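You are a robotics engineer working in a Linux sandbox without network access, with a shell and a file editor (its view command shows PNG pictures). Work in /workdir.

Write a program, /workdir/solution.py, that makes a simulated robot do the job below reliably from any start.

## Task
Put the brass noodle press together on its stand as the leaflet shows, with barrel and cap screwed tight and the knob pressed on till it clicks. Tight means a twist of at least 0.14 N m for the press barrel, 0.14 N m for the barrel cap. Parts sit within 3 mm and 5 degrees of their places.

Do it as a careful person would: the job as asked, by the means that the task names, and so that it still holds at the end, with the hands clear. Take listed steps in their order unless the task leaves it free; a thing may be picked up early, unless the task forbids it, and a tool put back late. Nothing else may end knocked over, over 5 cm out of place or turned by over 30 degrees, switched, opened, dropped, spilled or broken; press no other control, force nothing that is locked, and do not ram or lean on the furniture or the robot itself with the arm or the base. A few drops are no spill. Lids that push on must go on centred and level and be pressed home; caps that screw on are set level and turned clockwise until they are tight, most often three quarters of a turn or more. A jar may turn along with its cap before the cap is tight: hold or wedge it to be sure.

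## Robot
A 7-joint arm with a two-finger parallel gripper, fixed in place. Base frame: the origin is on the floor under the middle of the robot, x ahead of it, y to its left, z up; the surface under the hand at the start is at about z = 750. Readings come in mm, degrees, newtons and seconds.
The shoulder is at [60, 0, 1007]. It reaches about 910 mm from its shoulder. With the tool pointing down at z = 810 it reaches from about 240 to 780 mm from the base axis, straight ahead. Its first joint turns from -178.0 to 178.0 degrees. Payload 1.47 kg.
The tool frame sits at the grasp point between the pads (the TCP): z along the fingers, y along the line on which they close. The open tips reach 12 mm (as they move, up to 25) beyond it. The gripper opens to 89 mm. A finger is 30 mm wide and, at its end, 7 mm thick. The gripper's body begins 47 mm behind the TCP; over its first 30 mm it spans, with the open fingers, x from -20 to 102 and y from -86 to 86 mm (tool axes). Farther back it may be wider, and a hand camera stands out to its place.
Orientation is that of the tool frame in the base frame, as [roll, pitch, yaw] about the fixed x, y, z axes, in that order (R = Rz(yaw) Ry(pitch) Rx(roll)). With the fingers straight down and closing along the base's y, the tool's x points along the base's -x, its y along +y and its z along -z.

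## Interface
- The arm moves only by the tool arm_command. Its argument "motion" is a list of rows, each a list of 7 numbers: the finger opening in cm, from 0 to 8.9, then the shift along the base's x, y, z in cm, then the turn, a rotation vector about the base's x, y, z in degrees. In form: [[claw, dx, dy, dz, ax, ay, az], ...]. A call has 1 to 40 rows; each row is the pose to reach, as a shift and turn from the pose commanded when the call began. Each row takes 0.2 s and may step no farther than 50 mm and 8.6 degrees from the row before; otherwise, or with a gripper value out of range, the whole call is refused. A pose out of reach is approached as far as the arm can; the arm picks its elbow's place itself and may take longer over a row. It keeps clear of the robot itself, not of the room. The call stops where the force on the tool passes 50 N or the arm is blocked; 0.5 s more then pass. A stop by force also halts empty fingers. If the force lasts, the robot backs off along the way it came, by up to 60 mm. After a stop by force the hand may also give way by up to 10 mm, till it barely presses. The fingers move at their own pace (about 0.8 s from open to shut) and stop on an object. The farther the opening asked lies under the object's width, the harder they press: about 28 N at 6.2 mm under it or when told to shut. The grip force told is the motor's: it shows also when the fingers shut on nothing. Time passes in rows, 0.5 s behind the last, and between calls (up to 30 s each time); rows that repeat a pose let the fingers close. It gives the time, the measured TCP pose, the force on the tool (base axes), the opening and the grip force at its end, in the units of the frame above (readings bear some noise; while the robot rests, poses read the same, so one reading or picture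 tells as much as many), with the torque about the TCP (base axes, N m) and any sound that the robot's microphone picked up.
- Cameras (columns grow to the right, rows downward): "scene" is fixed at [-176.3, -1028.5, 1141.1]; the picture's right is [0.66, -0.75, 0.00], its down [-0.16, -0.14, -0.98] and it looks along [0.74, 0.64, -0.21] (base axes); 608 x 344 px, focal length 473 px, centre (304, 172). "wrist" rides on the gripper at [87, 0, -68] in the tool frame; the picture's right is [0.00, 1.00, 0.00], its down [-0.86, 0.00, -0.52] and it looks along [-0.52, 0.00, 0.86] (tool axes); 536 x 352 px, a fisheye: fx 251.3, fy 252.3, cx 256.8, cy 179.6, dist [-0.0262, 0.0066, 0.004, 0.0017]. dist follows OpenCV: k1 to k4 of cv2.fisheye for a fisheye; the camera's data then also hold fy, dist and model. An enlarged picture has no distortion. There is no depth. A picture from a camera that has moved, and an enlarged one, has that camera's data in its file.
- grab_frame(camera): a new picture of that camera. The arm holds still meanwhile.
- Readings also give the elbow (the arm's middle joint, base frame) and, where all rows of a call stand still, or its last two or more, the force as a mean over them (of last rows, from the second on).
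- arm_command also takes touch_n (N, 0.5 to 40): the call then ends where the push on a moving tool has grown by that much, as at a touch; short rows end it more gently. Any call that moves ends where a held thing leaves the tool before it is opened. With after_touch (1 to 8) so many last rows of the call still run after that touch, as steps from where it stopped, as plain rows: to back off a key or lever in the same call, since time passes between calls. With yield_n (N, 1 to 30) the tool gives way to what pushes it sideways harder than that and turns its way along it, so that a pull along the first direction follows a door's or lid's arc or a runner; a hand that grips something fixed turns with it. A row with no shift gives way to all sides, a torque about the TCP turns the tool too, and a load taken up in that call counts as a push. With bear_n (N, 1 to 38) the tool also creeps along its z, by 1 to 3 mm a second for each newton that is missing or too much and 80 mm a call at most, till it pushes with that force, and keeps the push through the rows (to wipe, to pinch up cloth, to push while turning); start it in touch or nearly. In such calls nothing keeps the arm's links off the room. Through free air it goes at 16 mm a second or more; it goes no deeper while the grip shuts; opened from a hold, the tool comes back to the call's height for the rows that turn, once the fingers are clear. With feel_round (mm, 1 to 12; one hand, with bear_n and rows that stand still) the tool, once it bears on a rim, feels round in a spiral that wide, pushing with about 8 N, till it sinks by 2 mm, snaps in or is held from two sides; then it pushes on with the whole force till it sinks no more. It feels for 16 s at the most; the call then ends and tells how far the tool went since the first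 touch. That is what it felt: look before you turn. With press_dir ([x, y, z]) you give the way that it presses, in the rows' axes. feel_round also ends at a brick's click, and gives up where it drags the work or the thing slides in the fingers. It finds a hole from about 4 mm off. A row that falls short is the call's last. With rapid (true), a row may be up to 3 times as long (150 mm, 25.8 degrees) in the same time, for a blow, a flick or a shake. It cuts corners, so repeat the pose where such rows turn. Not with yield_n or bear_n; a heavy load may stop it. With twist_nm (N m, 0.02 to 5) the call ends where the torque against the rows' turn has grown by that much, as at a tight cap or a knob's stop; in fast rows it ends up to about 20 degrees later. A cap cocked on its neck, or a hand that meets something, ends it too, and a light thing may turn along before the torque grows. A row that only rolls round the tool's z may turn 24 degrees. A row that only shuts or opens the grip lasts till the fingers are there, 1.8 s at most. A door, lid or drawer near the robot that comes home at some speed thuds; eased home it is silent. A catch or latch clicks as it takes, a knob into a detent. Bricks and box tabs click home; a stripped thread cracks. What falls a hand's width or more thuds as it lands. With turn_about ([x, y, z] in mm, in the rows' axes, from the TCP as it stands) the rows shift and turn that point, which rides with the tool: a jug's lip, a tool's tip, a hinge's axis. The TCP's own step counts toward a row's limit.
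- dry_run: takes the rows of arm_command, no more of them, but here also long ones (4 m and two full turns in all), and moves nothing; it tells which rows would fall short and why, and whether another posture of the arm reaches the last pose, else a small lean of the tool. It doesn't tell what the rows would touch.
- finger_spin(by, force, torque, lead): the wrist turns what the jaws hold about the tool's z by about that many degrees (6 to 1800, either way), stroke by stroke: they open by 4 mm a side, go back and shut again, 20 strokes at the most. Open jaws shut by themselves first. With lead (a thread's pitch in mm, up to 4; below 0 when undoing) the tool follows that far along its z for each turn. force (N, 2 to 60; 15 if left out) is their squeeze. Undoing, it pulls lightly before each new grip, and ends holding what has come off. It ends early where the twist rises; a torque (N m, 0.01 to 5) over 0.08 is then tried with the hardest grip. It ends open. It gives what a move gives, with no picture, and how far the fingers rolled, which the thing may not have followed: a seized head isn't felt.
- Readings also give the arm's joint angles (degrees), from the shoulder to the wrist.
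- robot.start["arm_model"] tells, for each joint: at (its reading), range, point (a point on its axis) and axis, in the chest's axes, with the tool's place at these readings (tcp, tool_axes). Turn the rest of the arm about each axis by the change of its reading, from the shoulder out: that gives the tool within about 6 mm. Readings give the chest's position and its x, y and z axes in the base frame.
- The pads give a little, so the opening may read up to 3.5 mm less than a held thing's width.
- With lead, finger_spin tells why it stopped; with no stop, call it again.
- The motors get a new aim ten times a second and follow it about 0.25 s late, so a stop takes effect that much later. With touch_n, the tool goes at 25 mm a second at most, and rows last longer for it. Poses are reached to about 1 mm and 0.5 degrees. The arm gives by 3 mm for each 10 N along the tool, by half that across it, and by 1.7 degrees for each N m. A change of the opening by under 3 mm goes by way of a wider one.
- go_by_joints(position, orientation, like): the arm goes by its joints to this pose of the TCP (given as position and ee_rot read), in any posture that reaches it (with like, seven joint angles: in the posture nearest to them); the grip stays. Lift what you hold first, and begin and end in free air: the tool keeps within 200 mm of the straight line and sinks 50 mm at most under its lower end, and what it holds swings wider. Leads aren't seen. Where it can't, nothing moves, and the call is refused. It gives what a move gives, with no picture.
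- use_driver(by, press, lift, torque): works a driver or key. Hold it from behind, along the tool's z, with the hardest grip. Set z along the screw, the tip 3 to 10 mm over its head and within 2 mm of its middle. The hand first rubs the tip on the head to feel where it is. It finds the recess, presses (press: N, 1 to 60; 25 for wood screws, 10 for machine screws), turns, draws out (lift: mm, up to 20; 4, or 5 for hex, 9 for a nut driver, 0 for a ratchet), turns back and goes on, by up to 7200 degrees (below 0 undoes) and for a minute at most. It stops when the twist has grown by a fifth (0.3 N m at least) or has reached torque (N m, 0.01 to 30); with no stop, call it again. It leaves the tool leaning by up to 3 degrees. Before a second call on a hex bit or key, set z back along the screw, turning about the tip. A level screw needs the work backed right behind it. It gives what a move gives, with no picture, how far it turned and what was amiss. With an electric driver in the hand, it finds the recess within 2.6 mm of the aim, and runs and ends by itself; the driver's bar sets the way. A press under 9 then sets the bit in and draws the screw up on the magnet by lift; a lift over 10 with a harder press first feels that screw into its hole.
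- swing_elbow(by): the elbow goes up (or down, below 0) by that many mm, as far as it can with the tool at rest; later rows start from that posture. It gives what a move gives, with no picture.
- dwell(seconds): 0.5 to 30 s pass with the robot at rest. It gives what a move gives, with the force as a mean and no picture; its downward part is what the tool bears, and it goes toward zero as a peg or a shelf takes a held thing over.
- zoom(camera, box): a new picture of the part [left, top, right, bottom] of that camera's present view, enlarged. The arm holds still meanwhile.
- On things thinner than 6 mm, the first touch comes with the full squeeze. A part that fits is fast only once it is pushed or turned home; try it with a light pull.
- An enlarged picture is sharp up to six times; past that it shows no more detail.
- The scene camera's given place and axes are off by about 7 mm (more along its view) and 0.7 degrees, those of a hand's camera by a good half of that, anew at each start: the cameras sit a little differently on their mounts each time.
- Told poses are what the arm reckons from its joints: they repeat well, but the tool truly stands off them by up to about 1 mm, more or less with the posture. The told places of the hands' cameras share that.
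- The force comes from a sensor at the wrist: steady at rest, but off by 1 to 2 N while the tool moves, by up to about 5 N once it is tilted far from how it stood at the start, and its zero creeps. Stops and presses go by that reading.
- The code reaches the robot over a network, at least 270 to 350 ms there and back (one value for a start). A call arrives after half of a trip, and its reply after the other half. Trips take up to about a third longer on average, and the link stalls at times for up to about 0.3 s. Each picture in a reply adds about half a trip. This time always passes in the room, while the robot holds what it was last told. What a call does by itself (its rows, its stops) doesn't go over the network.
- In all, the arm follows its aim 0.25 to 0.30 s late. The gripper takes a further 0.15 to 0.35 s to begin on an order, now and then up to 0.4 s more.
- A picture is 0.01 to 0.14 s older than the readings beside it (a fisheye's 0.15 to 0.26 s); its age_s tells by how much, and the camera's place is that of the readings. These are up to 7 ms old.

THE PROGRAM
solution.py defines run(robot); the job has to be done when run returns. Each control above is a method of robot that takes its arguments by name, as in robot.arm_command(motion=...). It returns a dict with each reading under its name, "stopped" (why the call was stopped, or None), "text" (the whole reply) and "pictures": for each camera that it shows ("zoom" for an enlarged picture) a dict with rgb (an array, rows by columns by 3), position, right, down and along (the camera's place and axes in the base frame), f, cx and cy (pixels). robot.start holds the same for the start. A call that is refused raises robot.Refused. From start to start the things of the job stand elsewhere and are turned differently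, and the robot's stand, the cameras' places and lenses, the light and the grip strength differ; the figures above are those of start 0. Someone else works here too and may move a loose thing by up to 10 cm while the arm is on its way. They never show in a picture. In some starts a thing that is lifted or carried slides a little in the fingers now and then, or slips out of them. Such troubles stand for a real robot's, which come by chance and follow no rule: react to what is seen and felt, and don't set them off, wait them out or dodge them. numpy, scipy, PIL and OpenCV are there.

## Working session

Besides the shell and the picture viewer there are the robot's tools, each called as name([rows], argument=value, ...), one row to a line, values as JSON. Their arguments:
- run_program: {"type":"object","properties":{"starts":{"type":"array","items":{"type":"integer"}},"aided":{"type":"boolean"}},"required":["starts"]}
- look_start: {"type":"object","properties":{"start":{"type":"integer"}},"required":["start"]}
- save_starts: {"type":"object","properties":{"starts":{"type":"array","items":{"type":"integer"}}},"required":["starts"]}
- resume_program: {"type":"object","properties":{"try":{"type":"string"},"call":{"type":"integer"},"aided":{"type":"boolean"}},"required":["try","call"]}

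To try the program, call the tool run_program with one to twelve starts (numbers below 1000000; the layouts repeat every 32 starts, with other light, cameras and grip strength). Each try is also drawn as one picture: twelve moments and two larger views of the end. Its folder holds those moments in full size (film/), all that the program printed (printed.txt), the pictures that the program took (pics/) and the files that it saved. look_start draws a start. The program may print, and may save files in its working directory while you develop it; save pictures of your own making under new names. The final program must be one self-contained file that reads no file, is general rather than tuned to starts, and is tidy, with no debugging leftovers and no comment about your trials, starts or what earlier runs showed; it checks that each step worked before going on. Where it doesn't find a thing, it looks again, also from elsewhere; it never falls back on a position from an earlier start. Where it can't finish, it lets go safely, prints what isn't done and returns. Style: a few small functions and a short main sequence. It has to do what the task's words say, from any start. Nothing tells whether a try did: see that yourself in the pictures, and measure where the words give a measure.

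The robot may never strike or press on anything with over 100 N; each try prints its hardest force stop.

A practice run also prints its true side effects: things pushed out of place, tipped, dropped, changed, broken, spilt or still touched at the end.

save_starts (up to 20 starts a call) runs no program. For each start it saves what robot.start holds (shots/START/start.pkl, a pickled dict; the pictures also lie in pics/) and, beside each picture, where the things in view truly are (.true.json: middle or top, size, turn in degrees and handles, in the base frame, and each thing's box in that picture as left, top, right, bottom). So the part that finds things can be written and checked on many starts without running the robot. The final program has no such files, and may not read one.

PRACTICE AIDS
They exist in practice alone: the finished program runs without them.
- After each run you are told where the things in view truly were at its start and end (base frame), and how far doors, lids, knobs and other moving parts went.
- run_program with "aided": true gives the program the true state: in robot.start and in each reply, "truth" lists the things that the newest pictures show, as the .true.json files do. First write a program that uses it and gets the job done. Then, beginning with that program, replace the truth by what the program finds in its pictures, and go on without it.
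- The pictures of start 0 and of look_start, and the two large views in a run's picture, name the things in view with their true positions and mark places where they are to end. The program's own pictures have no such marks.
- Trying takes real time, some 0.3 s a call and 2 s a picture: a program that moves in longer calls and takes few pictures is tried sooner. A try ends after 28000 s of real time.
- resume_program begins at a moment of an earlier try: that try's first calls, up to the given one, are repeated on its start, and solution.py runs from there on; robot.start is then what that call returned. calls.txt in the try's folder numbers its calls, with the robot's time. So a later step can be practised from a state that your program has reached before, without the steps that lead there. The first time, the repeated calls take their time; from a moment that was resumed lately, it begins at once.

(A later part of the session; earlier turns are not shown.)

```bash
cd /workdir && cat dev/b_arm.py
```

```text
# ---------------------------------------------------------------- moving

def azimuth(point):
    return bearing(point - SHOULDER)


def distance_out(point):
    return np.linalg.norm((point - SHOULDER)[..., :2], axis=-1)


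def relative_yaw(hand):
    """Where the camera stands out: 0 is away from the robot, and the wrist's stop is near 180."""
    return (bearing(hand.turn[:, 1]) + 90 - azimuth(hand.position) + 180) % 360 - 180


def slack(hand):
    """How much farther the arm could stretch."""
    wrist = (hand.position - SHOULDER) @ hand.turn + WRIST
    return 642 - np.hypot(wrist[2], np.hypot(*wrist[:2]) - 76)


def within_reach(hand, farthest=np.inf):
    """The pose, drawn toward the robot as far as is needed."""
    inward = -2 * unit((hand.position - SHOULDER) * [1, 1, 0])
    while distance_out(hand.position) > (400 if slack(hand) < 0 else farthest):
        hand = shifted(hand, inward)
    return hand


def shifted(hand, shift):
    return Hand(hand.position + shift, hand.turn)


def in_world(hand, pose):
    return Pose(hand.position + hand.turn @ pose.foot, hand.turn @ pose.axis)


def in_hand(hand, pose):
    return Pose((pose.foot - hand.position) @ hand.turn, pose.axis @ hand.turn)


def slant(hold):
    """The tool's pitch when the part that it holds is upright."""
    return np.degrees(np.arctan2(-hold.axis[0], -hold.axis[2]))


def holding_at(hold, foot, yaw, part_tilt=0):
    """The hand's pose that puts the held part's foot at this point, with this tilt."""
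    turn = euler(180, slant(hold) - np.sign(slant(hold)) * part_tilt, yaw)
    return Hand(foot - turn @ hold.foot, turn)


def difference(start, end):
    """Shift and rotation vector from one pose of the hand to another."""
    return end.position - start.position, Rotation.from_matrix(end.turn @ start.turn.T).as_rotvec(degrees=True)


def subdivide(waypoints, step):
    """The straight way through the waypoints, in steps short enough for one row each."""
    path = waypoints[:1]
    for start, end in zip(waypoints, waypoints[1:]):
        shift, turn = difference(start, end)
        count = int(max(np.linalg.norm(shift) / step, np.linalg.norm(turn) / 8) + 0.97)
        path += [Hand(start.position + t * shift, Rotation.from_rotvec(t * turn, True).as_matrix() @ start.turn)
                 for t in np.linspace(0, 1, count + 1)[1:]]
    return path


class Arm:
    """The robot's controls in absolute poses; part is what it holds, and hold that part's pose in the hand."""

    def __init__(self, robot):
        self.robot = robot
        self.lens = Lens(robot.start["pictures"]["wrist"]["rgb"])
        self.claw = OPEN
        self.part = self.hold = None
        self.read(robot.start)

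    def read(self, reply):
        self.reply = reply
        self.hand = Hand(np.array(reply["position"]), euler(*reply["ee_rot"]))
        self.opening, self.touched = reply["opening"], bool(reply["stopped"])
        trace(self)  # DEBUG
        if self.part and (self.opening < self.part.width - 6 or "left the" in (reply["stopped"] or "")):
            name, self.part = self.part.name, None
            raise Setback(f"the {name} slipped out of the fingers")
        return reply

    def command(self, moves, **options):
        rows = [[self.claw / 10, *map(float, shift / 10), *map(float, turn)] for shift, turn in moves]
        return self.read(self.robot.arm_command(motion=rows, **options))

    def stay(self, rows=2, **options):
        return self.command([np.zeros((2, 3))] * rows, **options)

    def grip(self, opening):
        self.part, self.claw = None, float(min(opening, OPEN))
        self.stay()

    def follow(self, waypoints, step, **options):
        """Go straight through the waypoints as far as the arm can; returns the distance left."""
        path = subdivide([self.hand, *waypoints], step)
        for i in range(0, len(path) - 1, 20):
            stretch = path[i + 1:i + 21]
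            reply = self.command([difference(path[i], hand) for hand in stretch], **options)
            if reply["stopped"] or np.linalg.norm(stretch[-1].position - self.hand.position) > 10:
                break
        return np.linalg.norm(waypoints[-1].position - self.hand.position)

    def touch(self, hand, force=4):
        """Go slowly toward a pose until something is touched; returns the distance left."""
        return self.follow([hand], 4, touch_n=force)

    def move(self, *waypoints, step=30):
        """Go through free air. If the shoulder meets its stop, drawing the hand in frees it."""
        left = self.follow(waypoints, step)
        if left > 3: log("   short by", round(left, 1), self.reply["joint angles"], self.reply["text"][:200].split("time_s")[0])  # DEBUG
        if left > 10:
            if abs(self.reply["joint angles"][0]) > 170:
                self.touch(within_reach(self.hand, distance_out(self.hand.position) - 60))
            raise Setback("the arm did not get through")

    def picture(self, box, solids):
        zoomed = self.robot.zoom(camera="wrist", box=[int(v) for v in box])["pictures"]["zoom"]
        fingers = self.hand.position + lattice(hand_boxes(self.opening)[:6]) @ self.hand.turn.T
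        keep(self, zoomed)  # DEBUG
        return View(zoomed, self.lens, fingers, solids)

    def look(self, point, radius, solids=()):
        """An enlarged picture of what lies within the radius of a point."""
        start = self.robot.start
        fisheye = start["pictures"]["wrist"]
        mount = np.array([fisheye[k] for k in ("right", "down", "along")]) @ euler(*start["ee_rot"])
        ray = mount @ ((point - self.hand.position) @ self.hand.turn - CAMERA)
        centre = [fisheye["cx"], fisheye["cy"]] + fisheye["f"] * np.radians(tilt(unit(ray))) * unit(ray[:2])
        half = np.clip(fisheye["f"] * radius / np.linalg.norm(ray), 35, 130)
        centre = np.clip(centre, half, np.array(fisheye["rgb"].shape[1::-1]) - half)
        return self.picture([*(centre - half), *(centre + half)], solids)


class Bench:
    """What is known of the table: the parts' poses, the press so far, the board and other things."""

    def __init__(self):
        self.poses = {}
        self.mounted = []
        self.press = STAND
        self.board = self.spots = self.clutter = np.zeros((0, 3))
        self.pegs = np.zeros(3)
        self.failed_grips = []
        self.scans = cycle(SCANS)

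    def add(self, part):
        self.mounted.append(part)
        self.poses.pop(part)
        self.press = Shape(*self.press.sections, *(section + [0, part.seat] for section in part.sections))

    def place(self, part):
        return Pose(self.poses[STAND].foot + part.seat * UP, UP)

    def on_press(self, part):
        return part in self.poses and np.linalg.norm(self.poses[part].foot - self.place(part).foot) < 15

    def on_base(self, part):
        """Whether a loose part lies over the stand's base ring."""
        if part not in self.poses or self.on_press(part):
            return False
        offsets = part.points(self.poses[part]) - self.poses[STAND].foot
        return np.hypot(*offsets.T[:2]).min() < STAND.radius - 3

    def solids(self):
        return [(self.press, self.poses[STAND])]

    def bore(self):
        """The hollow of the press, in which no loose part lies."""
        return [(cylinder(24, min(self.press.height, PLUNGER.mouth) - 5), self.poses[STAND])]

    def obstacles(self, but=None):
        loose = [part.points(pose) for part, pose in self.poses.items() if part is not but]
        return np.vstack([np.zeros((0, 3))] + loose + [part.points(self.place(part)) for part in self.mounted])

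    def skyline(self):
        """The height of the tallest thing, wherever it may stand."""
        return self.obstacles()[:, 2].max(initial=BOARD + PLUNGER.height)

    def relief(self, but):
        """A map of how high things stand, each taken 20 mm wider than it is."""
        legs = STAND.points(self.poses[STAND]) * [1, 1, 0] + (TABLE + 47) * UP
        points = np.vstack([self.obstacles(but), self.clutter, legs])
        heights = np.full(GRID_SHAPE[:2], BOARD + 8)
        np.maximum.at(heights, cells(points), points[:, 2])
        return ndimage.maximum_filter(heights, 11)

    def chart(self, volume):
        """Note the board, spots well inside it and off the die's pegs, and what else stands on the table."""
        if DIE in self.poses and 4 < self.poses[DIE].foot[2] - BOARD < 12:
            self.pegs = self.poses[DIE].foot
        layer = int((BOARD - GRID_ORIGIN[2]) / VOXEL)
        patches, _ = ndimage.label(volume[WOOD, :, :, layer:layer + 1] > 0.7)
        board = patches == 1 + np.bincount(patches.ravel(), minlength=2)[1:].argmax()
        inner = ndimage.distance_transform_edt(board) > 40 / VOXEL
        self.board, spots = (GRID_ORIGIN + VOXEL * (np.argwhere(area) + [0, 0, layer]) for area in (board, inner))
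        spots = spots[np.linalg.norm(spots - self.pegs, axis=1) > DIE.radius + BARREL.radius]
        self.spots = spots[::1 + len(spots) // 60]
        patches, _ = ndimage.label(volume[EDGE] > 0.9, np.ones((3, 3, 3)))
        marks = GRID_ORIGIN + VOXEL * np.argwhere((patches > 0) & (np.bincount(patches.ravel()) > 5)[patches])
        self.clutter = marks[(marks[:, 2] > BOARD + 8) & (cKDTree(self.obstacles()).query(marks)[0] > 20)]


def way(arm, via, goal):
    """Poses from here past a point to the goal: the tool points down between, and the wrist avoids its stop."""
    first, last = relative_yaw(arm.hand), relative_yaw(goal)
    if abs(first) > 120 and first * arm.reply["joint angles"][6] > 0:
        first -= 360 * np.sign(first)
    stops = [*np.linspace(arm.hand.position, via, 3), *np.linspace(via, goal.position, 3)[1:]]
    between = [Hand(p, euler(180, 0, azimuth(p) + yaw)) for p, yaw in zip(stops, np.linspace(first, last, 5))]
    height = min(arm.hand.position[2], goal.position[2])
    return subdivide([within_reach(Hand(np.r_[p[:2], height], turn)) for p, turn in (arm.hand, *between, goal)], 28)


def travel(arm, bench, goal, hover=False):
    """Go to a pose, or hover over it. The empty hand keeps high; a part is carried low, round or over things."""
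    body = np.vstack(lattice(hand_boxes(arm.part.width if arm.part else 30), (3, 3, 5)))
    relief, vias = np.full(GRID_SHAPE[:2], bench.skyline()), [(arm.hand.position + goal.position) / 2]
    if arm.part:
        body, relief = np.vstack([body, arm.part.points(arm.hold)]), bench.relief(arm.part)
        vias += list(bench.spots[::3])

    def rises(path):
        swept = (position + body @ turn.T for position, turn in path)
        needed = [(relief[cells(points)] - points[:, 2]).max() for points in swept]
        return np.maximum(ndimage.maximum_filter1d(needed, 3) + CLEARANCE, 0)

    path = min((way(arm, via, goal) for via in vias), key=lambda path: (rises(path) + 10).sum())
    path = [shifted(hand, rise * UP) for hand, rise in zip(path, rises(path))]
    arm.move(*map(within_reach, [*path, shifted(goal, hover * rises([goal]) * UP)]))


def overhead(radius, angle, side, pitch=0):
    """A pose high over the table, at this distance and bearing from the shoulder."""
    position = SHOULDER * [1, 1, 0] + revolve(np.array([radius, TABLE + 350]), np.radians(angle))
    return Hand(position, euler(180, pitch, angle + side))


def square_up(arm, bench, toward):
    """Set the elbow upright on the way to a pose, so that the shoulder keeps away from its stop."""
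    angle, side = float(azimuth(toward.position)), float(np.clip(relative_yaw(toward), -150, 150))
    travel(arm, bench, overhead(475, angle, side))
    with suppress(arm.robot.Refused):
        arm.read(arm.robot.go_by_joints(position=overhead(550, angle, side).position.tolist(),
                                        orientation=[180, 0, (angle + side + 180) % 360 - 180],
                                        like=[angle, 16, 0, 75, 0, 89, -side]))


# ---------------------------------------------------------------- finding things

def look_around(arm, bench, point, radius, solids, offsets, sides=(-120, 0, 120)):
    """Pictures of a point from several sides, the hand standing back from it by the offsets in turn."""
    views = []
    for side, offset in zip(sides[::-1] if relative_yaw(arm.hand) > 0 else sides, cycle(offsets)):
        turn = euler(180, 0, azimuth(point) + side)
        position = np.r_[point[:2], max(TABLE + 215, point[2] + 110)] + offset * turn[:, 0]
        travel(arm, bench, within_reach(Hand(position, turn), 620), hover=True)
        views.append(arm.look(point, radius, solids))
    return views


def scan(arm, bench, radius, angles):
    """Wide pictures of the whole work area."""
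    views = []
    arm.claw = OPEN
    for angle in angles:
        side = 125 if relative_yaw(arm.hand) > 0 else -125
        hands = overhead(radius, angle, side), overhead(radius + 70, angle, 0, -12), overhead(radius, angle, -side)
        square_up(arm, bench, hands[0])
        for hand in hands:
            travel(arm, bench, hand)
            views.append(arm.picture([127, 0, 387, 260], ()))
    square_up(arm, bench, arm.hand)
    return views


def find_stand(arm, bench, views):
    """Find the stand in wide views, then look closely and calibrate the camera on it."""
    starts = [Pose(np.r_[pose.foot[:2], TABLE], UP) for pose in guesses(STAND, carve(views), [UP], 3)]
    for pose in starts:
        close = look_around(arm, bench, pose.foot + 30 * UP, 90, (), (-5, 70), (-140, -70, 0, 70, 140))
        lens = arm.lens
        before = lens.shift, lens.turn
        found = fit(bench.press, pose, views + close, (16, 12, 8, 5, 3, 2, 1, 1), UP, lens)
        log("stand", found, lens.shift.round(2), np.degrees(lens.turn).round(2))  # DEBUG
        if found.score > SURE:
            bench.poses[STAND] = found.pose
            return close
        lens.shift, lens.turn = before
    raise Setback("the stand was not found")


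def find_parts(bench, volume, views):
    """Find the loose parts, the clearest first and no two in one place. For the next part, any hint is kept."""
    loose = PARTS[len(bench.mounted):]
    placed = fit_on_press(bench, loose[0], views)
    for found, part in sorted(((search(part, volume, views), part) for part in loose), key=lambda f: -f[0].score):
        if found.score and not plausibility(part, found.pose, views):
            found = search(part, volume, views, effort=3)
        if part is loose[0] and placed.score > SURE:
            found = best([found, placed])
        if part is loose[0] and found.score < SURE:
            found = search(part, volume, views, effort=12)
        log("survey", part.name, found)  # DEBUG
        bench.poses.pop(part, None)
        if found.score > (0 if part is loose[0] else FAINT):
            bench.poses[part] = found.pose
        if found.score > SURE:
            views = [view.behind(view.solids + [(part.core, found.pose)]) for view in views]


def survey(arm, bench):
    """Look over the table, each time from other places."""
    views = scan(arm, bench, *next(bench.scans))
< truncated lines 323-445 >
...(np.sin(np.radians(pitch)))) / np.cos(np.radians(pitch)), most)
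    return Hand(point - (fingertip(part.width) - bite) * turn[:, 2], turn), bite


def grips_along(part, pose):
    """Grips along the axis of a part that stands."""
    point = pose.foot + np.mean(part.band) * pose.axis
    for yaw, pitch in product(range(0, 360, 15), (0, -15, -30)):
        yield grip_at(part, point, frame(pose.axis) @ euler(180, pitch, yaw), pitch, np.ptp(part.band) / 2)


def grips_across(part, pose):
    """Grips from above on a part that leans or lies; the thin die may be taken off the pads' middle."""
    flipped, bottom = tilt(pose.axis) > 160, part.points(pose)[:, 2].min()
    base = frame(-pose.axis) if flipped else np.eye(3)
    yaws = range(0, 360, 20) if flipped else bearing(pose.axis) + np.array([0, 180])
    for yaw, pitch, waist, aside in product(yaws, range(-10, 36, 5), part.waists, (0, -8, 8) if part is DIE else [0]):
        turn = base @ euler(180, pitch, yaw)
        point = pose.foot + waist * pose.axis + aside * turn[:, 0]
        for floor, most in {(bottom, 20), (bottom, 10), (max(bottom, BOARD), 10)}:
            yield grip_at(part, point, turn, pitch, point[2] - floor - 2, most)


def likeness(hand, other):
    """1 for the same grip, falling toward 0 as the two differ."""
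    _, closing, pointing = abs(np.diag(hand.turn.T @ other.turn))
    return (closing * pointing ** 3) ** 4 * np.exp(-(np.linalg.norm(hand.position - other.position) / 25) ** 2)


def plan_grip(bench, part, pose):
    """The grip that has room and is most use: best along the axis, else one to stand the part up with."""
    boxes, obstacles = hand_boxes(part.width + PLAY), bench.obstacles(part)

    def cost(option):
        hand, bite = option
        if bite < 1:
            return np.inf
        hold = in_hand(hand, pose)
        back = shifted(hand, -standoff(part, hand, pose) * hand.turn[:, 2])
        return (crowding(hand, boxes, obstacles, bench.clutter, 25)
                + 500 * (min(slack(hand), slack(back)) < 0)
                + 500 * (lowest(hand, boxes[6:]) < BOARD + 6)
                + 300 * (min(gaps(hand, boxes[:6], bench.board).min(initial=9), lowest(hand, boxes) - TABLE) < 0.5)
                + 150 * sum(likeness(hand, failed) for failed in bench.failed_grips)
                + 100 * (abs(slant(hold)) > 5) + 0.5 * abs(slant(hold)) + 1.5 * best_rest(part, hold)
                + 6 * max(8 - bite, 0) + max(abs(relative_yaw(hand)) - 140, 0) + abs(relative_yaw(hand) + 60) / 50)

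    options = list(grips_along(part, pose)) if tilt(pose.axis) < 35 else []
    if tilt(pose.axis) >= (12 if part is DIE else 35):
        options += grips_across(part, pose)
    hand, bite = min(options, key=cost)
    log("grip", part.name, "cost", round(cost((hand, bite))), "bite", round(bite, 1), "yaw", round(relative_yaw(hand)), "slant", round(slant(in_hand(hand, pose))), "rest", best_rest(part, in_hand(hand, pose)))  # DEBUG
    return hand, bite


def standoff(part, hand, pose):
    """How far back along the tool the fingertips are clear of the part."""
    local = part.points(in_hand(hand, pose))
    return fingertip(part.width) - local[abs(local[:, 0]) < 20, 2].min() + 8


def plan_rest(arm, bench):
    """Where on the board to set the held part down, the hand coming from the side if it must lean."""
    part, obstacles = arm.part, bench.obstacles(arm.part)[::3]
    held = part.points(arm.hold)
    boxes = np.concatenate([hand_boxes(part.width + PLAY), [[held.min(0) - 25, held.max(0) + 25]]])
    if not len(bench.spots):
        raise Setback("no free place was found on the board")
    angle = best_rest(part, arm.hold)
    options = [resting_hand(part, arm.hold, spot, azimuth(spot) + side, angle)
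               for spot in bench.spots for side in (-115, -90, 90, 115)]
    return min(options, key=lambda hand: crowding(hand, boxes, obstacles, bench.clutter, 70)
               + 0.1 * np.hypot(*(hand.position - bench.board.mean(0))[:2]) + 5 * max(20 - slack(hand), 0))


def plan_stand_place(bench):
    """The nearest clear place on the table from which the whole press is in reach."""
    foot = bench.poses[STAND].foot
    spots = foot + np.array(list(product(range(-120, 121, 5), range(-120, 121, 5), [0])))
    things = np.vstack([bench.board, bench.obstacles(STAND)])[:, :2]
    known_table = ConvexHull(np.vstack([things, STAND.points(bench.poses[STAND])[:, :2]])).equations
    inside = -(spots[:, :2] @ known_table[:, :2].T + known_table[:, 2]).max(1)
    gap = cKDTree(things).query(spots[:, :2])[0] - STAND.radius
    cost = (np.linalg.norm(spots - foot, axis=1) + 8 * np.maximum(distance_out(spots) - PRESS_REACH + 5, 0)
            + 50 * np.maximum(45 - inside, 0) + 50 * np.maximum(6 - gap, 0) + np.maximum(30 - gap, 0))
    return spots[cost.argmin()]


def working_yaw(bench, part):
    """The tool's yaw at the press: the camera to one side, where it has most room."""
    foot = bench.place(part).foot
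    position = foot + (part.band[0] + fingertip(part.width)) * UP
    boxes = hand_boxes(part.width + PLAY)
    others = bench.obstacles(part)
    others = others[np.linalg.norm((others - foot)[:, :2], axis=1) > 40]
    return max((azimuth(foot) + side for side in (-60, -90, 60, 90, -130, 130)),
               key=lambda yaw: min(gaps(Hand(position, euler(180, 0, yaw)), boxes, others).min(), 20))


# ---------------------------------------------------------------- handling

def check_unmoved(arm, bench, part):
    """Take a last look that the part is still there."""
    pose = bench.poses[part]
    middle = pose.foot + part.height / 2 * pose.axis
    view = arm.look(middle, np.hypot(part.radius, part.height / 2) + 10, bench.solids())
    seen = fit(part, pose, [view], (3, 2, 1), plane=view.axes[2] if tilt(pose.axis) > 35 else pose.axis)
    log("last look", part.name, seen, views=[view], shape=part)  # DEBUG
    if seen.score < (SURE + FAINT) / 2 or np.linalg.norm(seen.pose.foot - pose.foot) > 4:
        raise Setback(f"the {part.name} is not where it was")


def close_on(arm, part):
    arm.grip(0)
    if abs(arm.opening - part.width) > 4:
        raise Setback(f"the fingers did not close on the {part.name}")


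def pick(arm, bench, part):
    """Close on a part; a grip counts as failed until it has worked."""
    pose = bench.poses[part]
    hand, bite = plan_grip(bench, part, pose)
    back = -hand.turn[:, 2]
    clear = shifted(hand, standoff(part, hand, pose) * back)
    bench.failed_grips.append(hand)
    arm.claw = part.width + PLAY
    square_up(arm, bench, hand)
    travel(arm, bench, shifted(clear, 12 * back))
    check_unmoved(arm, bench, part)
    if arm.touch(hand) > max(bite - 4, 2.5):
        arm.move(clear, step=10)
        raise Setback(f"the fingers met something on their way to the {part.name}")
    close_on(arm, part)
    bench.failed_grips.pop()
    hold = in_hand(arm.hand, pose)
    arm.part, arm.hold = part, Pose(hold.foot * [1, 0, 1], unit(hold.axis * [1, 0, 1]))


def release(arm, bench):
    """Let go of the held part and draw the fingers back from it."""
    part, pose = arm.part, in_world(arm.hand, arm.hold)
    bench.poses[part] = pose
    arm.grip(part.width + PLAY)
    arm.move(within_reach(shifted(arm.hand, -standoff(part, arm.hand, pose) * arm.hand.turn[:, 2])), step=10)


def set_down(arm, bench):
    """Rest the held part on the board, as upright as the grip allows."""
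    hand = plan_rest(arm, bench)
    travel(arm, bench, shifted(hand, 20 * UP))
    arm.touch(shifted(hand, -12 * UP))
    log("set down", hand.position.round(), round(arm.hand.position[2] - hand.position[2], 1))  # DEBUG
    release(arm, bench)


def bring_stand_near(arm, bench):
    """If the top of the press would be out of reach, clear the stand's base and lift it toward the robot."""
    foot = bench.poses[STAND].foot
    if distance_out(foot) <= PRESS_REACH or BARREL in bench.mounted or bench.on_press(BARREL):
        return
    for part in filter(bench.on_base, PARTS):
        locate(arm, bench, part)
        pick(arm, bench, part)
        set_down(arm, bench)
    shift = plan_stand_place(bench) - foot
    pick(arm, bench, STAND)
    start = arm.hand
    arm.move(shifted(start, 8 * UP), shifted(start, shift + 8 * UP), step=8)
    arm.touch(shifted(start, shift - 4 * UP), force=12)
    release(arm, bench)
    survey(arm, bench)


def aim_at_press(arm, bench, yaw):
    """With the part in hand, measure once more where the press stands; returns the point to aim at."""
    part, stand = arm.part, bench.poses[STAND]
    hand = holding_at(arm.hold, stand.foot + (part.mouth + CLEARANCE) * UP, yaw)
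    travel(arm, bench, shifted(hand, -45 * hand.turn[:, 0]), hover=True)
    view = arm.look(stand.foot + bench.press.height / 3 * UP, 90, [(part, in_world(arm.hand, arm.hold))])
    follow_stand(bench, [view])
    return bench.poses[STAND].foot


def lower_in(arm, goal):
    """Lower the held part toward the goal, feeling round where it catches; returns whether it came to rest there."""
    caught = np.inf
    while True:
        proud = arm.touch(shifted(goal, -12 * UP)) - 12
        log("insert", arm.part.name, "proud", round(proud, 1), arm.touched)  # DEBUG
        if arm.touched and proud < arm.part.proud + 5:
            return True
        if not arm.touched or proud > caught - 1.5:
            return False
        arm.stay(5, bear_n=4, feel_round=3, press_dir=[0, 0, -1])
        caught, goal = proud, Hand(np.r_[arm.hand.position[:2], goal.position[2]], goal.turn)


def insert(arm, bench):
    """Put the held part into its place and let go; one that resists being drawn back has caught on."""
    part = arm.part
    yaw = working_yaw(bench, part)
    for _ in range(3):
        foot = aim_at_press(arm, bench, yaw)
        measure_hold(arm)
        if abs(slant(arm.hold)) > 10:
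            return set_down(arm, bench)
        bench.poses[part] = bench.place(part)
        above = holding_at(arm.hold, foot + (part.mouth + 7) * UP, yaw)
        rise = (above.position - arm.hand.position) * UP
        arm.move(shifted(arm.hand, rise) if rise[2] > 0 else within_reach(shifted(above, -rise)), above, step=15)
        if lower_in(arm, holding_at(arm.hold, foot + part.seat * UP, yaw)):
            return release(arm, bench)
        if arm.touch(above, force=7) > 4 and arm.touched:
            return release(arm, bench)
    raise Setback(f"the {part.name} would not go in")


def straddle(arm, bench, part, opening, height):
    """Bring the tool down the press's axis until the fingertips are at this height on the part."""
    foot = np.r_[bench.poses[STAND].foot[:2], bench.poses[part].foot[2]]
    hand = Hand(foot + (height + fingertip(min(opening, part.width))) * UP, euler(180, 0, working_yaw(bench, part)))
    arm.claw = opening
    travel(arm, bench, shifted(hand, (part.height - height + 10) * UP))
    if arm.touch(hand) > 3:
        raise Setback(f"the fingers met something above the {part.name}")


def screw(arm, bench, part):
    """Turn the part clockwise until the wrist feels it tight."""
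    straddle(arm, bench, part, part.width + 2 * PLAY, part.band[0])
    for _ in range(3):
        close_on(arm, part)
        reply = arm.read(arm.robot.finger_spin(by=540, lead=THREAD_PITCH, torque=TWIST, force=25))
        arm.claw = arm.opening
        if "torque asked for" in reply["text"]:
            return
    raise Setback(f"the {part.name} did not get tight")


def click(arm, bench, part):
    """Press the knob home, then lift it a little: the plunger's weight must hang on it."""
    straddle(arm, bench, part, 0, part.height + 3)
    arm.stay(15, bear_n=20)
    arm.follow([shifted(arm.hand, 30 * UP)], step=15)
    straddle(arm, bench, part, part.width + PLAY, part.band[0])
    unloaded = arm.stay(5)["mean force"][2]
    close_on(arm, part)
    start = arm.hand
    arm.move(shifted(start, 5 * UP), step=2)
    weight = unloaded - arm.stay(5)["mean force"][2]
    log("pull", round(weight, 2))  # DEBUG
    arm.touch(shifted(start, -2 * UP), force=5)
    arm.grip(part.width + PLAY)
    if weight < 1.8:
        raise Setback("the knob did not click on")


FASTENING = {BARREL: screw, CAP: screw, KNOB: click}


def has_entered(bench, part, pose):
    """Whether the part sits in its place, if only loosely or cocked."""
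    offset = part.leaned(pose, UP).foot - bench.place(part).foot
    return tilt(pose.axis) < 20 and np.hypot(*offset[:2]) < 10 and offset[2] < part.proud + 8


def is_home(bench, part, pose):
    """Whether the part is level, on the press's axis and down on its seat."""
    offset = pose.foot + part.band[1] * (pose.axis - UP) - bench.place(part).foot
    log("offset", part.name, offset.round(1), round(tilt(pose.axis), 1))  # DEBUG
    return tilt(pose.axis) < (2.8 if part is DIE else 5) and np.hypot(*offset[:2]) < 2.8 and offset[2] < 2.3


def install(arm, bench, part):
    """Look at the part and do whatever it needs next, until it is seen home and fast."""
    for _ in range(8):
        pose = locate(arm, bench, part)
        if part in FASTENING and has_entered(bench, part, pose):
            FASTENING[part](arm, bench, part)
            bench.poses[part] = bench.place(part)
            if not is_home(bench, part, locate(arm, bench, part)):
                raise Setback(f"the {part.name} is fast but not seen home")
            return bench.add(part)
        if part not in FASTENING and is_home(bench, part, pose):
            return bench.add(part)
        if part is DIE and bench.on_press(part):        # it is caught on the rim, which the fingers must clear
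            bench.poses[part] = Pose(np.r_[pose.foot[:2], TABLE + STAND.height], UP)
        pick(arm, bench, part)
        if abs(slant(arm.hold)) < 8:
            insert(arm, bench)
        else:
            set_down(arm, bench)
    raise Setback(f"the {part.name} does not come to sit in its place")


def let_go(arm, bench):
    """Put down whatever is held and raise the open hand."""
    if arm.part:
        set_down(arm, bench)
    arm.grip(arm.opening + PLAY)
    travel(arm, bench, shifted(arm.hand, 10 * UP), hover=True)


def persist(arm, bench, part):
    """Install a part, beginning anew with an empty hand and a survey after each setback."""
    for attempt in range(TRIES):
        try:
            if attempt or not bench.poses:
                let_go(arm, bench)
                survey(arm, bench)
            bring_stand_near(arm, bench)
            install(arm, bench, part)
            return True
        except (Setback, arm.robot.Refused) as setback:
            print(f"Setback: {setback}.")
    return False


def run(robot):
    arm, bench = Arm(robot), Bench()
    if all(persist(arm, bench, part) for part in PARTS):
        print("The press is put together.")
    else:
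        print(f"Not done: fitting the {', '.join(part.name for part in PARTS[len(bench.mounted):])}.")
    with suppress(Setback, robot.Refused):
        let_go(arm, bench)
```

```bash
cd /workdir && cat dev/a_vision.py
```

```text
"""Assemble the brass noodle press: die, barrel, plunger, cap and knob, in the leaflet's order.

Every part is a body of revolution, so its pose is a foot point and an axis. Poses are found by
fitting the part's outline to edges in wrist pictures. Units are mm, degrees and newtons.
"""
from collections import namedtuple
from contextlib import suppress
from copy import copy
from itertools import cycle, product

import cv2
import numpy as np
from scipy import ndimage
from scipy.optimize import least_squares
from scipy.spatial import ConvexHull, cKDTree
from scipy.spatial.transform import Rotation

UP = np.array([0.0, 0.0, 1.0])
TABLE = 750.0
BOARD = TABLE + 8
OPEN = 89.0                                     # the gripper's widest opening
PLAY = 13.0                                     # how much wider than a part the fingers open
CLEARANCE = 12.0                                # how far the hand and its load pass over things
PRESS_REACH = 660.0                             # the stand's greatest distance from the shoulder
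THREAD_PITCH = 2.0
TWIST = 0.22                                    # N m; tight is 0.14 or more
SURE = 0.25                                     # a fit with this score is believed
FAINT = 0.15                                    # one with this score counts only as a hint
TRIES = 10                                      # for each part
SCANS = ((490, (15, -12, -38)), (520, (20, -8, -35)), (460, (38, 10, -18, -46)))    # radius and bearings
SHOULDER = np.array([60.0, 0.0, 1007.0])
CAMERA = np.array([86.5, 0.0, -68.0])           # in the tool frame
WRIST = np.array([0.0, 0.0, -247.0])            # in the tool frame
VOXEL = 4.0
GRID_ORIGIN = np.array([280.0, -660.0, TABLE - 8])
GRID_SHAPE = (165, 300, 32)
RAY_STEPS = np.geomspace(0.8, 150, 70)
BRASS, RED, WOOD, EDGE = range(4)

Pose = namedtuple("Pose", "foot axis")
Fit = namedtuple("Fit", "score pose")
Hand = namedtuple("Hand", "position turn")


class Setback(Exception):
    """A step did not go as it should; it may be tried again."""


# ---------------------------------------------------------------- geometry

def unit(v):
    return v / np.maximum(np.linalg.norm(v, axis=-1, keepdims=True), 1e-9)


def tilt(axis):
    return np.degrees(np.arccos(np.clip(axis[2], -1, 1)))


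def bearing(v):
    return np.degrees(np.arctan2(v[1], v[0]))


def euler(roll, pitch, yaw):
    return Rotation.from_euler("xyz", [roll, pitch, yaw], degrees=True).as_matrix()


def frame(axis):
    """The shortest rotation that takes the vertical to this axis."""
    return euler(0, tilt(axis), bearing(axis)) @ euler(0, 0, -bearing(axis))


def revolve(rz, angle):
    r, z, angle = np.broadcast_arrays(rz[..., 0], rz[..., 1], angle)
    return np.stack([r * np.cos(angle), r * np.sin(angle), z], -1)


class Shape:
    """A body of revolution, from anticlockwise (radius, height) sections."""

    colour = BRASS

    def __init__(self, *sections):
        self.sections = [np.array(s, float) for s in sections]
        self.radius, self.height = np.vstack(self.sections).max(0)
        solid = np.zeros((1100, 400), np.uint8)
        rims, walls = [], []
        for corners in self.sections:
            cv2.fillPoly(solid, [np.int32((corners + [0, 2]) * 5 + 0.5)], 1)
            sides = np.roll(corners, -1, 0) - corners
            normals = unit(sides[:, ::-1] * [1, -1])
            walls.append([])
            for i, corner in enumerate(corners):
                if corner[0] > 0 and sides[i] @ normals[i - 1] < 0:
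                    angle = np.arange(0, 2 * np.pi, 2 / corner[0])
                    rims.append(np.stack([revolve(v, angle) for v in (corner, normals[i - 1], normals[i])]))
                length = np.linalg.norm(sides[i])
                if 2 * corner[0] + sides[i, 0] > 0:
                    walls[-1] += [(corner + sides[i] * t / length, normals[i]) for t in np.arange(1, length, 2)]
        self.solid = cv2.erode(solid, np.ones((3, 3), np.uint8)) > 0
        self.rims = np.concatenate(rims, 1)
        self.walls = np.concatenate(walls).swapaxes(0, 1)
        self.skin = self.scatter(np.concatenate(walls), 900)[0]
        self.probe = self.scatter(np.array(walls[0]), 120)
        self.middle = self.probe[0][:, 2].mean()

    @staticmethod
    def scatter(walls, count):
        """Points spread evenly over revolved walls, and their normals."""
        area = np.cumsum(walls[:, 0, 0])
        chosen = walls[np.searchsorted(area, np.linspace(0, area[-1], count, endpoint=False))]
        return revolve(chosen.swapaxes(0, 1), 2.39996 * np.arange(count))

    def points(self, pose):
        return pose.foot + self.skin @ frame(pose.axis).T

    def leaned(self, pose, axis):
        """The pose with another axis and the same middle."""
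        return Pose(pose.foot + self.middle * (pose.axis - axis), axis)

    def contains(self, pose, points):
        x, y, z = np.moveaxis(np.float32(points - pose.foot) @ np.float32(frame(pose.axis)), -1, 0)
        return self.solid[np.int32(np.clip((z + 2) * 5 + 0.5, 0, 1099)),
                          np.int32(np.minimum(np.sqrt(x * x + y * y) * 5 + 0.5, 399))]

    def hides(self, pose, points, camera):
        rays = points + RAY_STEPS[:, None, None] * unit(camera - points)
        return self.contains(pose, rays).any(0)

    def outline(self, pose, camera):
        """Points of the outline that a camera sees, and the outward normal at each."""
        turn = frame(pose.axis)
        eye = (camera - pose.foot) @ turn
        rim, before, after = self.rims
        a, b = (((eye - rim) * n).sum(1, keepdims=True) for n in (before, after))
        grazed = (a * b < 0) | (a > 0) & (abs(before[:, 2:]) > 0.9) | (b > 0) & (abs(after[:, 2:]) > 0.9)
        rim, outward = rim[grazed[:, 0]], (before + after)[grazed[:, 0]]
        across = unit(np.cross(np.cross(UP, rim), eye - rim))
        wall, normal = self.walls
        cosine = ((wall - [0, eye[2]]) * normal).sum(1) / (normal[:, 0] * np.hypot(*eye[:2]) + 1e-9)
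        side = abs(cosine) < 1
        angles = np.arctan2(eye[1], eye[0]) + np.outer([-1, 1], np.arccos(cosine[side]))
        points = np.vstack([rim, *revolve(wall[side], angles)])
        normals = np.vstack([across * np.sign((across * outward).sum(1))[:, None], *revolve(normal[side], angles)])
        points, normals = pose.foot + points @ turn.T, normals @ turn.T
        seen = ~self.hides(pose, points, camera)
        return points[seen], normals[seen]


def cylinder(radius, height):
    return Shape([(0, 0), (radius, 0), (radius, height), (0, height)])


class Part(Shape):
    """A part of the press; its first section is the one that has the colour.

    width, band: the diameter that is gripped, and between which heights
    lying, waists: the tilts at which it can rest other than upright, and the heights to grip it at then
    mouth, seat: its foot's height over the stand's where it begins to enter, and when home
    proud: how far above its seat it stops when it is lowered into place
    core: the space round its middle in which no other part lies
    """

    def __init__(self, name, colour, *sections, width, band, lying=(), waists=(), mouth=0, seat=0, proud=0):
        super().__init__(*sections)
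        self.name, self.colour, self.width, self.band = name, colour, width, band
        self.lying, self.waists = lying, waists or [np.mean(band)]
        self.mouth, self.seat, self.proud = mouth, seat, proud
        self.core = cylinder(*np.maximum(self.sections[0].max(0) * [0.8, 1], 15))


STAND = Part("stand", BRASS,
             [(54, 2.4), (72, 2.4), (72, 12.2), (71.4, 12.9), (54.7, 12.9), (54, 12.2)],
             [(19, 38), (34, 38), (34, 45.7), (33.3, 46.3), (26.5, 46.3), (26.5, 59.5), (25.7, 60.3),
              (24, 60.3), (23.3, 59.5), (23.3, 57), (19.5, 57), (19, 56.5)],
             width=53, band=(48, 60))
DIE = Part("die", BRASS,
           [(0, 0), (21.6, 0), (22.4, 0.8), (22.4, 5.3), (21.6, 6.1), (0, 6.1)],
           width=45, band=(1, 6), lying=(30, 60, 90), mouth=60, seat=57, proud=3)
BARREL = Part("barrel", BRASS,
              [(27.2, 0), (31.1, 0), (31.7, 0.6), (31.7, 17.8), (31.2, 18.3), (24.1, 18.3), (24.1, 94.2),
               (23.3, 95), (22, 95), (21.2, 94.2), (21.2, 15.5), (27.2, 15.5)],
              width=48, band=(55, 95), lying=(96, 180), waists=(45, 60), mouth=63, seat=47.5, proud=6)
PLUNGER = Part("plunger", BRASS,
               [(0, 0), (18.8, 0), (19.8, 1), (19.8, 14), (18.8, 15), (0, 15)],
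               [(0, 15), (7, 15), (7, 104), (5, 104), (5, 116.5), (3.7, 117.8), (0, 117.8)],
               width=14, band=(85, 104), lying=(98,), waists=(65, 50, 85), mouth=142.5, seat=63, proud=8)
CAP = Part("cap", BRASS,
           [(24.7, 0), (28, 0), (28.6, 0.6), (28.6, 15.5), (28.1, 16), (11.7, 16), (11.7, 22.6), (11.2, 23.1),
            (8.8, 23.1), (7.9, 22.2), (7.9, 12), (24.7, 12)],
           width=57, band=(3, 16), lying=(45, 90, 180), mouth=181, seat=130.5, proud=6)
KNOB = Part("knob", RED,
            [(6.6, 0), (11.9, 0), (11.9, 15), (20.9, 18), (20.9, 27.5), (19.5, 30), (12, 35), (0, 35),
             (0, 15), (5.4, 15), (5.4, 1.2)],
            width=41.5, band=(12, 27), lying=(63, 90, 180), waists=(22.5,), mouth=181, seat=167, proud=2)
PARTS = (DIE, BARREL, PLUNGER, CAP, KNOB)
HOLE_RINGS = (0, 5.5, 11, 16)                   # the radii on which the die's holes lie
STEEL_ROD = range(55, 75)                       # heights on the plunger that show in the barrel's mouth


def fingertip(opening):
    """How far the fingertips reach beyond the TCP."""
    return np.sqrt(55 ** 2 - (opening / 2 - 9) ** 2) - 29.8


def hand_boxes(opening):
    """The hand as (low, high) corners in the tool frame: six finger boxes, then body, camera, wrist."""
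    y, z = opening / 2, fingertip(opening)
    finger = np.array([[(-15, y, z - 25), (15, y + 8, z)],
                       [(-16, y, z - 48), (16, y + 15, z - 18)],
                       [(-20, y, -77), (20, max(y + 42, 62), z - 46)]])
    return np.concatenate([finger, np.sort(finger * [1, -1, 1], 1),
                           [[(-39, -52, -170), (39, 52, -77)],
                            [(39, -22, -125), (122, 22, -58)],
                            [(-50, -50, -300), (50, 50, -150)]]])


def lattice(boxes, counts=(2, 2, 2)):
    """Points spread through each box; its corners unless more are asked for."""
    shares = np.array(list(product(*(np.linspace(0, 1, count) for count in counts))))
    return boxes[:, :1] + shares * (boxes[:, 1:] - boxes[:, :1])


def cells(points):
    """The grid's row and column under each point."""
    return tuple(np.clip(np.int32((points - GRID_ORIGIN) / VOXEL + 0.5), 0, np.subtract(GRID_SHAPE, 1)).T[:2])


# ---------------------------------------------------------------- seeing

class Lens:
    """What is learnt about the wrist camera: its colour cast and how it sits on its mount."""

    def __init__(self, rgb):
        log = np.log(rgb.reshape(-1, 3) + 8.0)
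        tint = log - log.mean(1, keepdims=True)
        self.cast = np.median(tint[(np.ptp(tint, axis=1) < 0.35) & (log.mean(1) > 4)], 0)
        self.shift = np.zeros(3)
        self.turn = np.zeros(3)


class View:
    """An enlarged wrist picture. The fingers are masked out; solids are (shape, pose) of what is in the way."""

    def __init__(self, picture, lens, fingers, solids=()):
        self.picture, self.lens, self.solids = picture, lens, solids
        blurred = cv2.GaussianBlur(np.float32(picture["rgb"]), (0, 0), 0.7)
        self.log = np.float32(np.log(blurred + 8) - lens.cast)
        self.classes = self.classify()
        self.free = np.pad(np.ones(np.subtract(self.log.shape[:2], 4), np.uint8), 2)
        for corners in fingers:
            hull = cv2.convexHull(np.int32(self.project(corners)))
            cv2.fillConvexPoly(self.free, hull, 0)
            cv2.polylines(self.free, [hull], True, 0, int(picture["f"] / 50))

    def behind(self, solids):
        view = copy(self)
        view.solids = solids
        return view

    @property
    def axes(self):
        told = np.array([self.picture[k] for k in ("right", "down", "along")])
        return Rotation.from_rotvec(-self.lens.turn).as_matrix() @ told

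    @property
    def eye(self):
        return self.picture["position"] + self.lens.shift @ self.axes

    def project(self, points):
        local = np.float32(points - self.eye) @ np.float32(self.axes.T)
        centre = np.float32([self.picture["cx"], self.picture["cy"]])
        return centre + np.float32(self.picture["f"]) * local[..., :2] / np.maximum(local[..., 2:], 5)

    def sample(self, image, points):
        """The image's values at a table of points, and whether each is in plain view."""
        pixels = self.project(points)
        return (cv2.remap(image, pixels, None, cv2.INTER_LINEAR),
                cv2.remap(self.free, pixels, None, cv2.INTER_NEAREST) > 0)

    def classify(self):
        """For each pixel, from 0 to 1: is it BRASS, RED, WOOD, on the EDGE of something that is not brass?"""
        rg, gb = self.log[..., 0] - self.log[..., 1], self.log[..., 1] - self.log[..., 2]
        brass = np.clip((gb - rg - 0.2) / 0.2, 0, 1)
        contrast = cv2.morphologyEx(self.log.mean(2), cv2.MORPH_GRADIENT, np.ones((3, 3)))
        return np.clip(np.dstack([brass,
                                  (rg - 0.5 * gb - 0.11) / 0.08,
                                  (abs(gb - 0.3) < 0.16) & (abs(rg - 0.6 * gb) < 0.06),
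                                  (contrast - 0.05) / 0.05 * (cv2.dilate(brass, np.ones((7, 7))) < 0.5)]), 0, 1)

    def edges(self, shape, pose, span):
        """Outline points and normals, offsets along them, the edge strength there, and a pixel's size."""
        points, normals = shape.outline(pose, self.eye)
        pixel = max((points.mean(0) - self.eye) @ self.axes[2], 50) / self.picture["f"]
        step = max(pixel / 2, span / 40)
        count = int(span / step) + 5
        offsets = np.arange(-count, count + 1) * step
        lines = points[:, None] + offsets[:, None] * normals[:, None]
        values, free = self.sample(self.log, lines)
        colour = self.sample(self.classes, lines)[0][..., shape.colour]
        leaving = np.maximum(ndimage.correlate1d(colour, np.sign(np.arange(5, -6, -1)) / 5, axis=1), 0)
        change = values[:, 2:] - values[:, :-2]
        shade = change.mean(2)
        strength = np.sqrt(4 * ((change - shade[..., None]) ** 2).sum(2) + 0.5 * shade ** 2)
        peak = strength == ndimage.maximum_filter1d(strength, 3, axis=1)
        strength = peak * free[:, 1:-1] * strength ** 2 / (strength ** 2 + 0.07 ** 2)
        seen = free[:, count]
        for solid, where in self.solids:
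            if solid is not shape:
                seen = seen & ~solid.hides(where, points, self.eye)
        return points[seen], normals[seen], offsets[1:-1], strength[seen], leaving[seen, 1:-1], pixel

    def holes(self, pose):
        """Rays from the camera to the small dark spots on the upper face of a die in this pose."""
        x, y = np.mgrid[-20:20:0.4, -20:20:0.4]
        face = pose.foot + np.dstack([x, y, np.full_like(x, DIE.height)]) @ frame(pose.axis).T
        shade = cv2.GaussianBlur(self.sample(self.log, face)[0][..., 0], (0, 0), 1.2)
        ring = np.uint8(abs(np.hypot(*np.mgrid[-5:6, -5:6]) - 4.7) < 0.6)
        spots, count = ndimage.label((cv2.erode(shade, ring) - shade > 0.06) & (np.hypot(x, y) < 20))
        return np.reshape([face[spots == i + 1].mean(0) - self.eye for i in range(count)], (-1, 3))


def solve(matches, span, stiffness):
    """The step that best brings outline points onto edges, and the share of points that it does."""
    step = np.zeros(len(stiffness))
    for width in span * np.array([0.8, 0.5, 0.35, 0.25]):
        normal, target, support = stiffness.copy(), 0.0, []
        for rows, offsets, strength, leaving, pixel in matches:
            near = strength / (1 + ((offsets - (rows @ step)[:, None]) / max(width, pixel, 0.4)) ** 2) ** 2
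            support.append(near.max(1))
            near *= 1 + leaving * span
            weight = near.max(1) / (pixel + 0.2) ** 2
            normal += rows.T @ (rows * weight[:, None])
            target += rows.T @ (weight * offsets[near.argmax(1)])
        step = np.linalg.solve(normal, target)
    support = np.concatenate(support)
    return step, support.sum() / (len(support) + 10)


def colour_share(colour, points, views):
    """How much of a colour the views show at these points."""
    seen = np.concatenate([values[free] for values, free in (v.sample(v.classes, points[None]) for v in views)])
    return seen[:, colour].sum() / (len(seen) + 1)


def plausibility(shape, pose, views):
    """About 1 where the shape neither sinks into anything nor floats, and shows its colours or its holes."""
    body = pose.foot + (shape.probe[0] - 2 * shape.probe[1]) @ frame(pose.axis).T
    bottom = shape.points(pose)[:, 2].min()
    solids = [(solid, where) for solid, where in views[0].solids if solid is not shape]
    if bottom < TABLE - 4 or any(solid.contains(where, body).mean() > 0.12 for solid, where in solids):
        return 0.0
    if bottom > BOARD + 15 and any(np.hypot(*(pose.foot - where.foot)[:2]) > 90 for _, where in solids[:1]):
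        return 0.0
    coloured = min(2 * colour_share(shape.colour, body, views), 1.0)
    if shape is DIE:
        return np.clip(max(len(view.holes(pose)) for view in views) / 12 - 0.6, 0.1 * coloured, 1)
    if shape is PLUNGER and tilt(pose.axis) > 60:       # a lying rod looks grey, and its edges are faint
        return 1.3 * coloured * (1 - colour_share(WOOD, pose.foot + np.outer(STEEL_ROD, pose.axis), views))
    return coloured


def fit(shape, pose, views, spans=(6, 3, 1.5, 1), plane=None, lens=None):
    """Refine a pose against the views; returns it with a score from 0 to 1.

    With plane, a normal, it moves only in that plane. With lens, the camera's mounting is refined too.
    """
    for span in spans:
        across = frame(pose.axis)[:, :2]
        stiffness = np.diag([1, 1, 1, 1e3, 1e3] + ([3, 3, 3, 1e6, 1e6, 1e6] if lens else []))
        if plane is not None:
            stiffness[:3, :3] += 1e8 * np.outer(plane, plane)
            stiffness[3:5, 3:5] += 1e10 * (np.eye(2) - np.outer(plane @ across, plane @ across))
        centre, matches = pose.foot + shape.middle * pose.axis, []
        for view in views:
            points, normals, *found = view.edges(shape, pose, span)
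            rows = [normals, np.cross(points - centre, normals) @ across]
            if lens:
                rows += [-normals @ view.axes.T, -np.cross(points - view.eye, normals) @ view.axes.T]
            matches.append((np.hstack(rows), *found))
        step, score = solve(matches, span, stiffness)
        axis = Rotation.from_rotvec(across @ step[3:5]).apply(pose.axis)
        pose = Pose(centre + step[:3] - shape.middle * axis, axis)
        if lens:
            lens.shift, lens.turn = lens.shift + step[5:8], lens.turn + step[8:]
    return Fit(score * plausibility(shape, pose, views), pose)


def fit_holes(pose, views):
    """The die's pose that puts the holes seen onto their rings; this is finer than its outline."""
    sights = [(view.eye, view.holes(pose)) for view in views]

    def moved(step):
        return Pose(pose.foot + step[:3], unit(pose.axis + np.r_[step[3:], 0] / DIE.radius))

    def misses(step):
        foot, axis = moved(step)
        top = foot + DIE.height * axis
        spots = np.vstack([eye - top + rays * ((top - eye) @ axis / (rays @ axis))[:, None] for eye, rays in sights])
        return abs(np.linalg.norm(spots, axis=1)[:, None] - HOLE_RINGS).min(1)

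    return moved(least_squares(misses, np.zeros(5), loss="cauchy", f_scale=0.3).x)


def best(fits):
    return max(fits, key=lambda f: f.score, default=Fit(0.0, None))


def best_fit(shape, starts, views, plane=None):
    """Fit roughly from every starting pose, then finely from the best three."""
    rough = sorted((fit(shape, pose, views, (8, 5, 3), plane) for pose in starts), key=lambda f: -f.score)
    return best(fit(shape, f.pose, views, (4, 3, 2, 1), plane) for f in rough[:3])


def carve(views):
    """For each voxel over the table and each class, the share of the views that agree on it."""
    voxels = np.float32(GRID_ORIGIN + VOXEL * np.indices(GRID_SHAPE).reshape(3, GRID_SHAPE[0], -1).transpose(1, 2, 0))
    votes, count = np.float32(0), np.float32(0)
    for view in views:
        values, free = view.sample(view.classes, voxels)
        votes, count = votes + values * free[..., None], count + free[..., None]
    return np.moveaxis(votes / np.maximum(count, 2.5), -1, 0).reshape(-1, *GRID_SHAPE)


def guesses(part, volume, axes, count):
    """Poses in which the part is filled with its colour and has none of it just beside it."""
    hull = volume[part.colour].ravel()
    filled = np.flatnonzero(hull > 0.6)
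    filled = filled[::1 + len(filled) // 20000]
    places = GRID_ORIGIN + VOXEL * np.column_stack(np.unravel_index(filled, GRID_SHAPE))
    strides = np.array([GRID_SHAPE[1] * GRID_SHAPE[2], GRID_SHAPE[2], 1])
    found = []
    for axis in axes if len(filled) else ():
        points, normals = part.probe @ frame(axis).T
        top = (points - 2 * normals)[points[:, 2].argmax()]
        shells = [np.int32(np.round((points + depth * normals - top) / VOXEL)) @ strides for depth in (-2, 4)]
        inner, outer = (hull.take(filled[:, None] + shell, mode="clip") for shell in shells)
        score = np.average(inner - outer, axis=1, weights=0.25 + np.hypot(*normals.T[:2]))
        score *= places[:, 2] - top[2] + points[:, 2].min() > TABLE - 5
        for _ in range(12):
            i = score.argmax()
            found.append(Fit(score[i], Pose(places[i] - top, axis)))
            score[np.linalg.norm(places - places[i], axis=1) < 25] = -1
    return [f.pose for f in sorted(found, key=lambda f: -f.score)[:count]]


def leaning(tilts, step):
    """Axes with these tilts, all round the vertical."""
    return [euler(0, t, yaw) @ UP for t in tilts for yaw in range(0, 360 if t % 180 else 1, step)]


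def swivel(part, found, views):
    """A thin rod is easily missed: try the part at many small leans, with either end foremost."""
    if part is not PLUNGER or found.pose is None or tilt(found.pose.axis) < 60:
        return found
    axes = [frame(end * found.pose.axis) @ axis for end in (1, -1) for axis in leaning([0, 4, 8], 45)]
    turned = best(fit(part, part.leaned(found.pose, axis), views, (2, 2)) for axis in axes)
    return best([found, fit(part, turned.pose, views, (2, 1.5, 1))])


def search(part, volume, views, effort=1):
    """The part's likeliest pose anywhere on the table, standing or lying."""
    standing = guesses(part, volume, [UP], 5 * effort) + guesses(part, volume, leaning([12, 28], 60), 4 * effort)
    lying = [pose for angle in part.lying
             for pose in guesses(part, volume, leaning([angle], 15), (3 if angle == 180 else 10) * effort)]
    return best([best_fit(part, standing, views), swivel(part, best_fit(part, lying, views), views)])


def refine(part, pose, views):
    """The part's exact pose from close views; a squat part is tried in all the ways it can rest."""
    axes = [pose.axis, UP] + (leaning(part.lying, 45) if part.height < 2 * part.radius else [])
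    pose = best_fit(part, [part.leaned(pose, axis) for axis in axes], views).pose
    leaned = [part.leaned(pose, frame(pose.axis) @ axis) for axis in leaning([0, 9], 60)]
    return swivel(part, best_fit(part, leaned, views), views)
```

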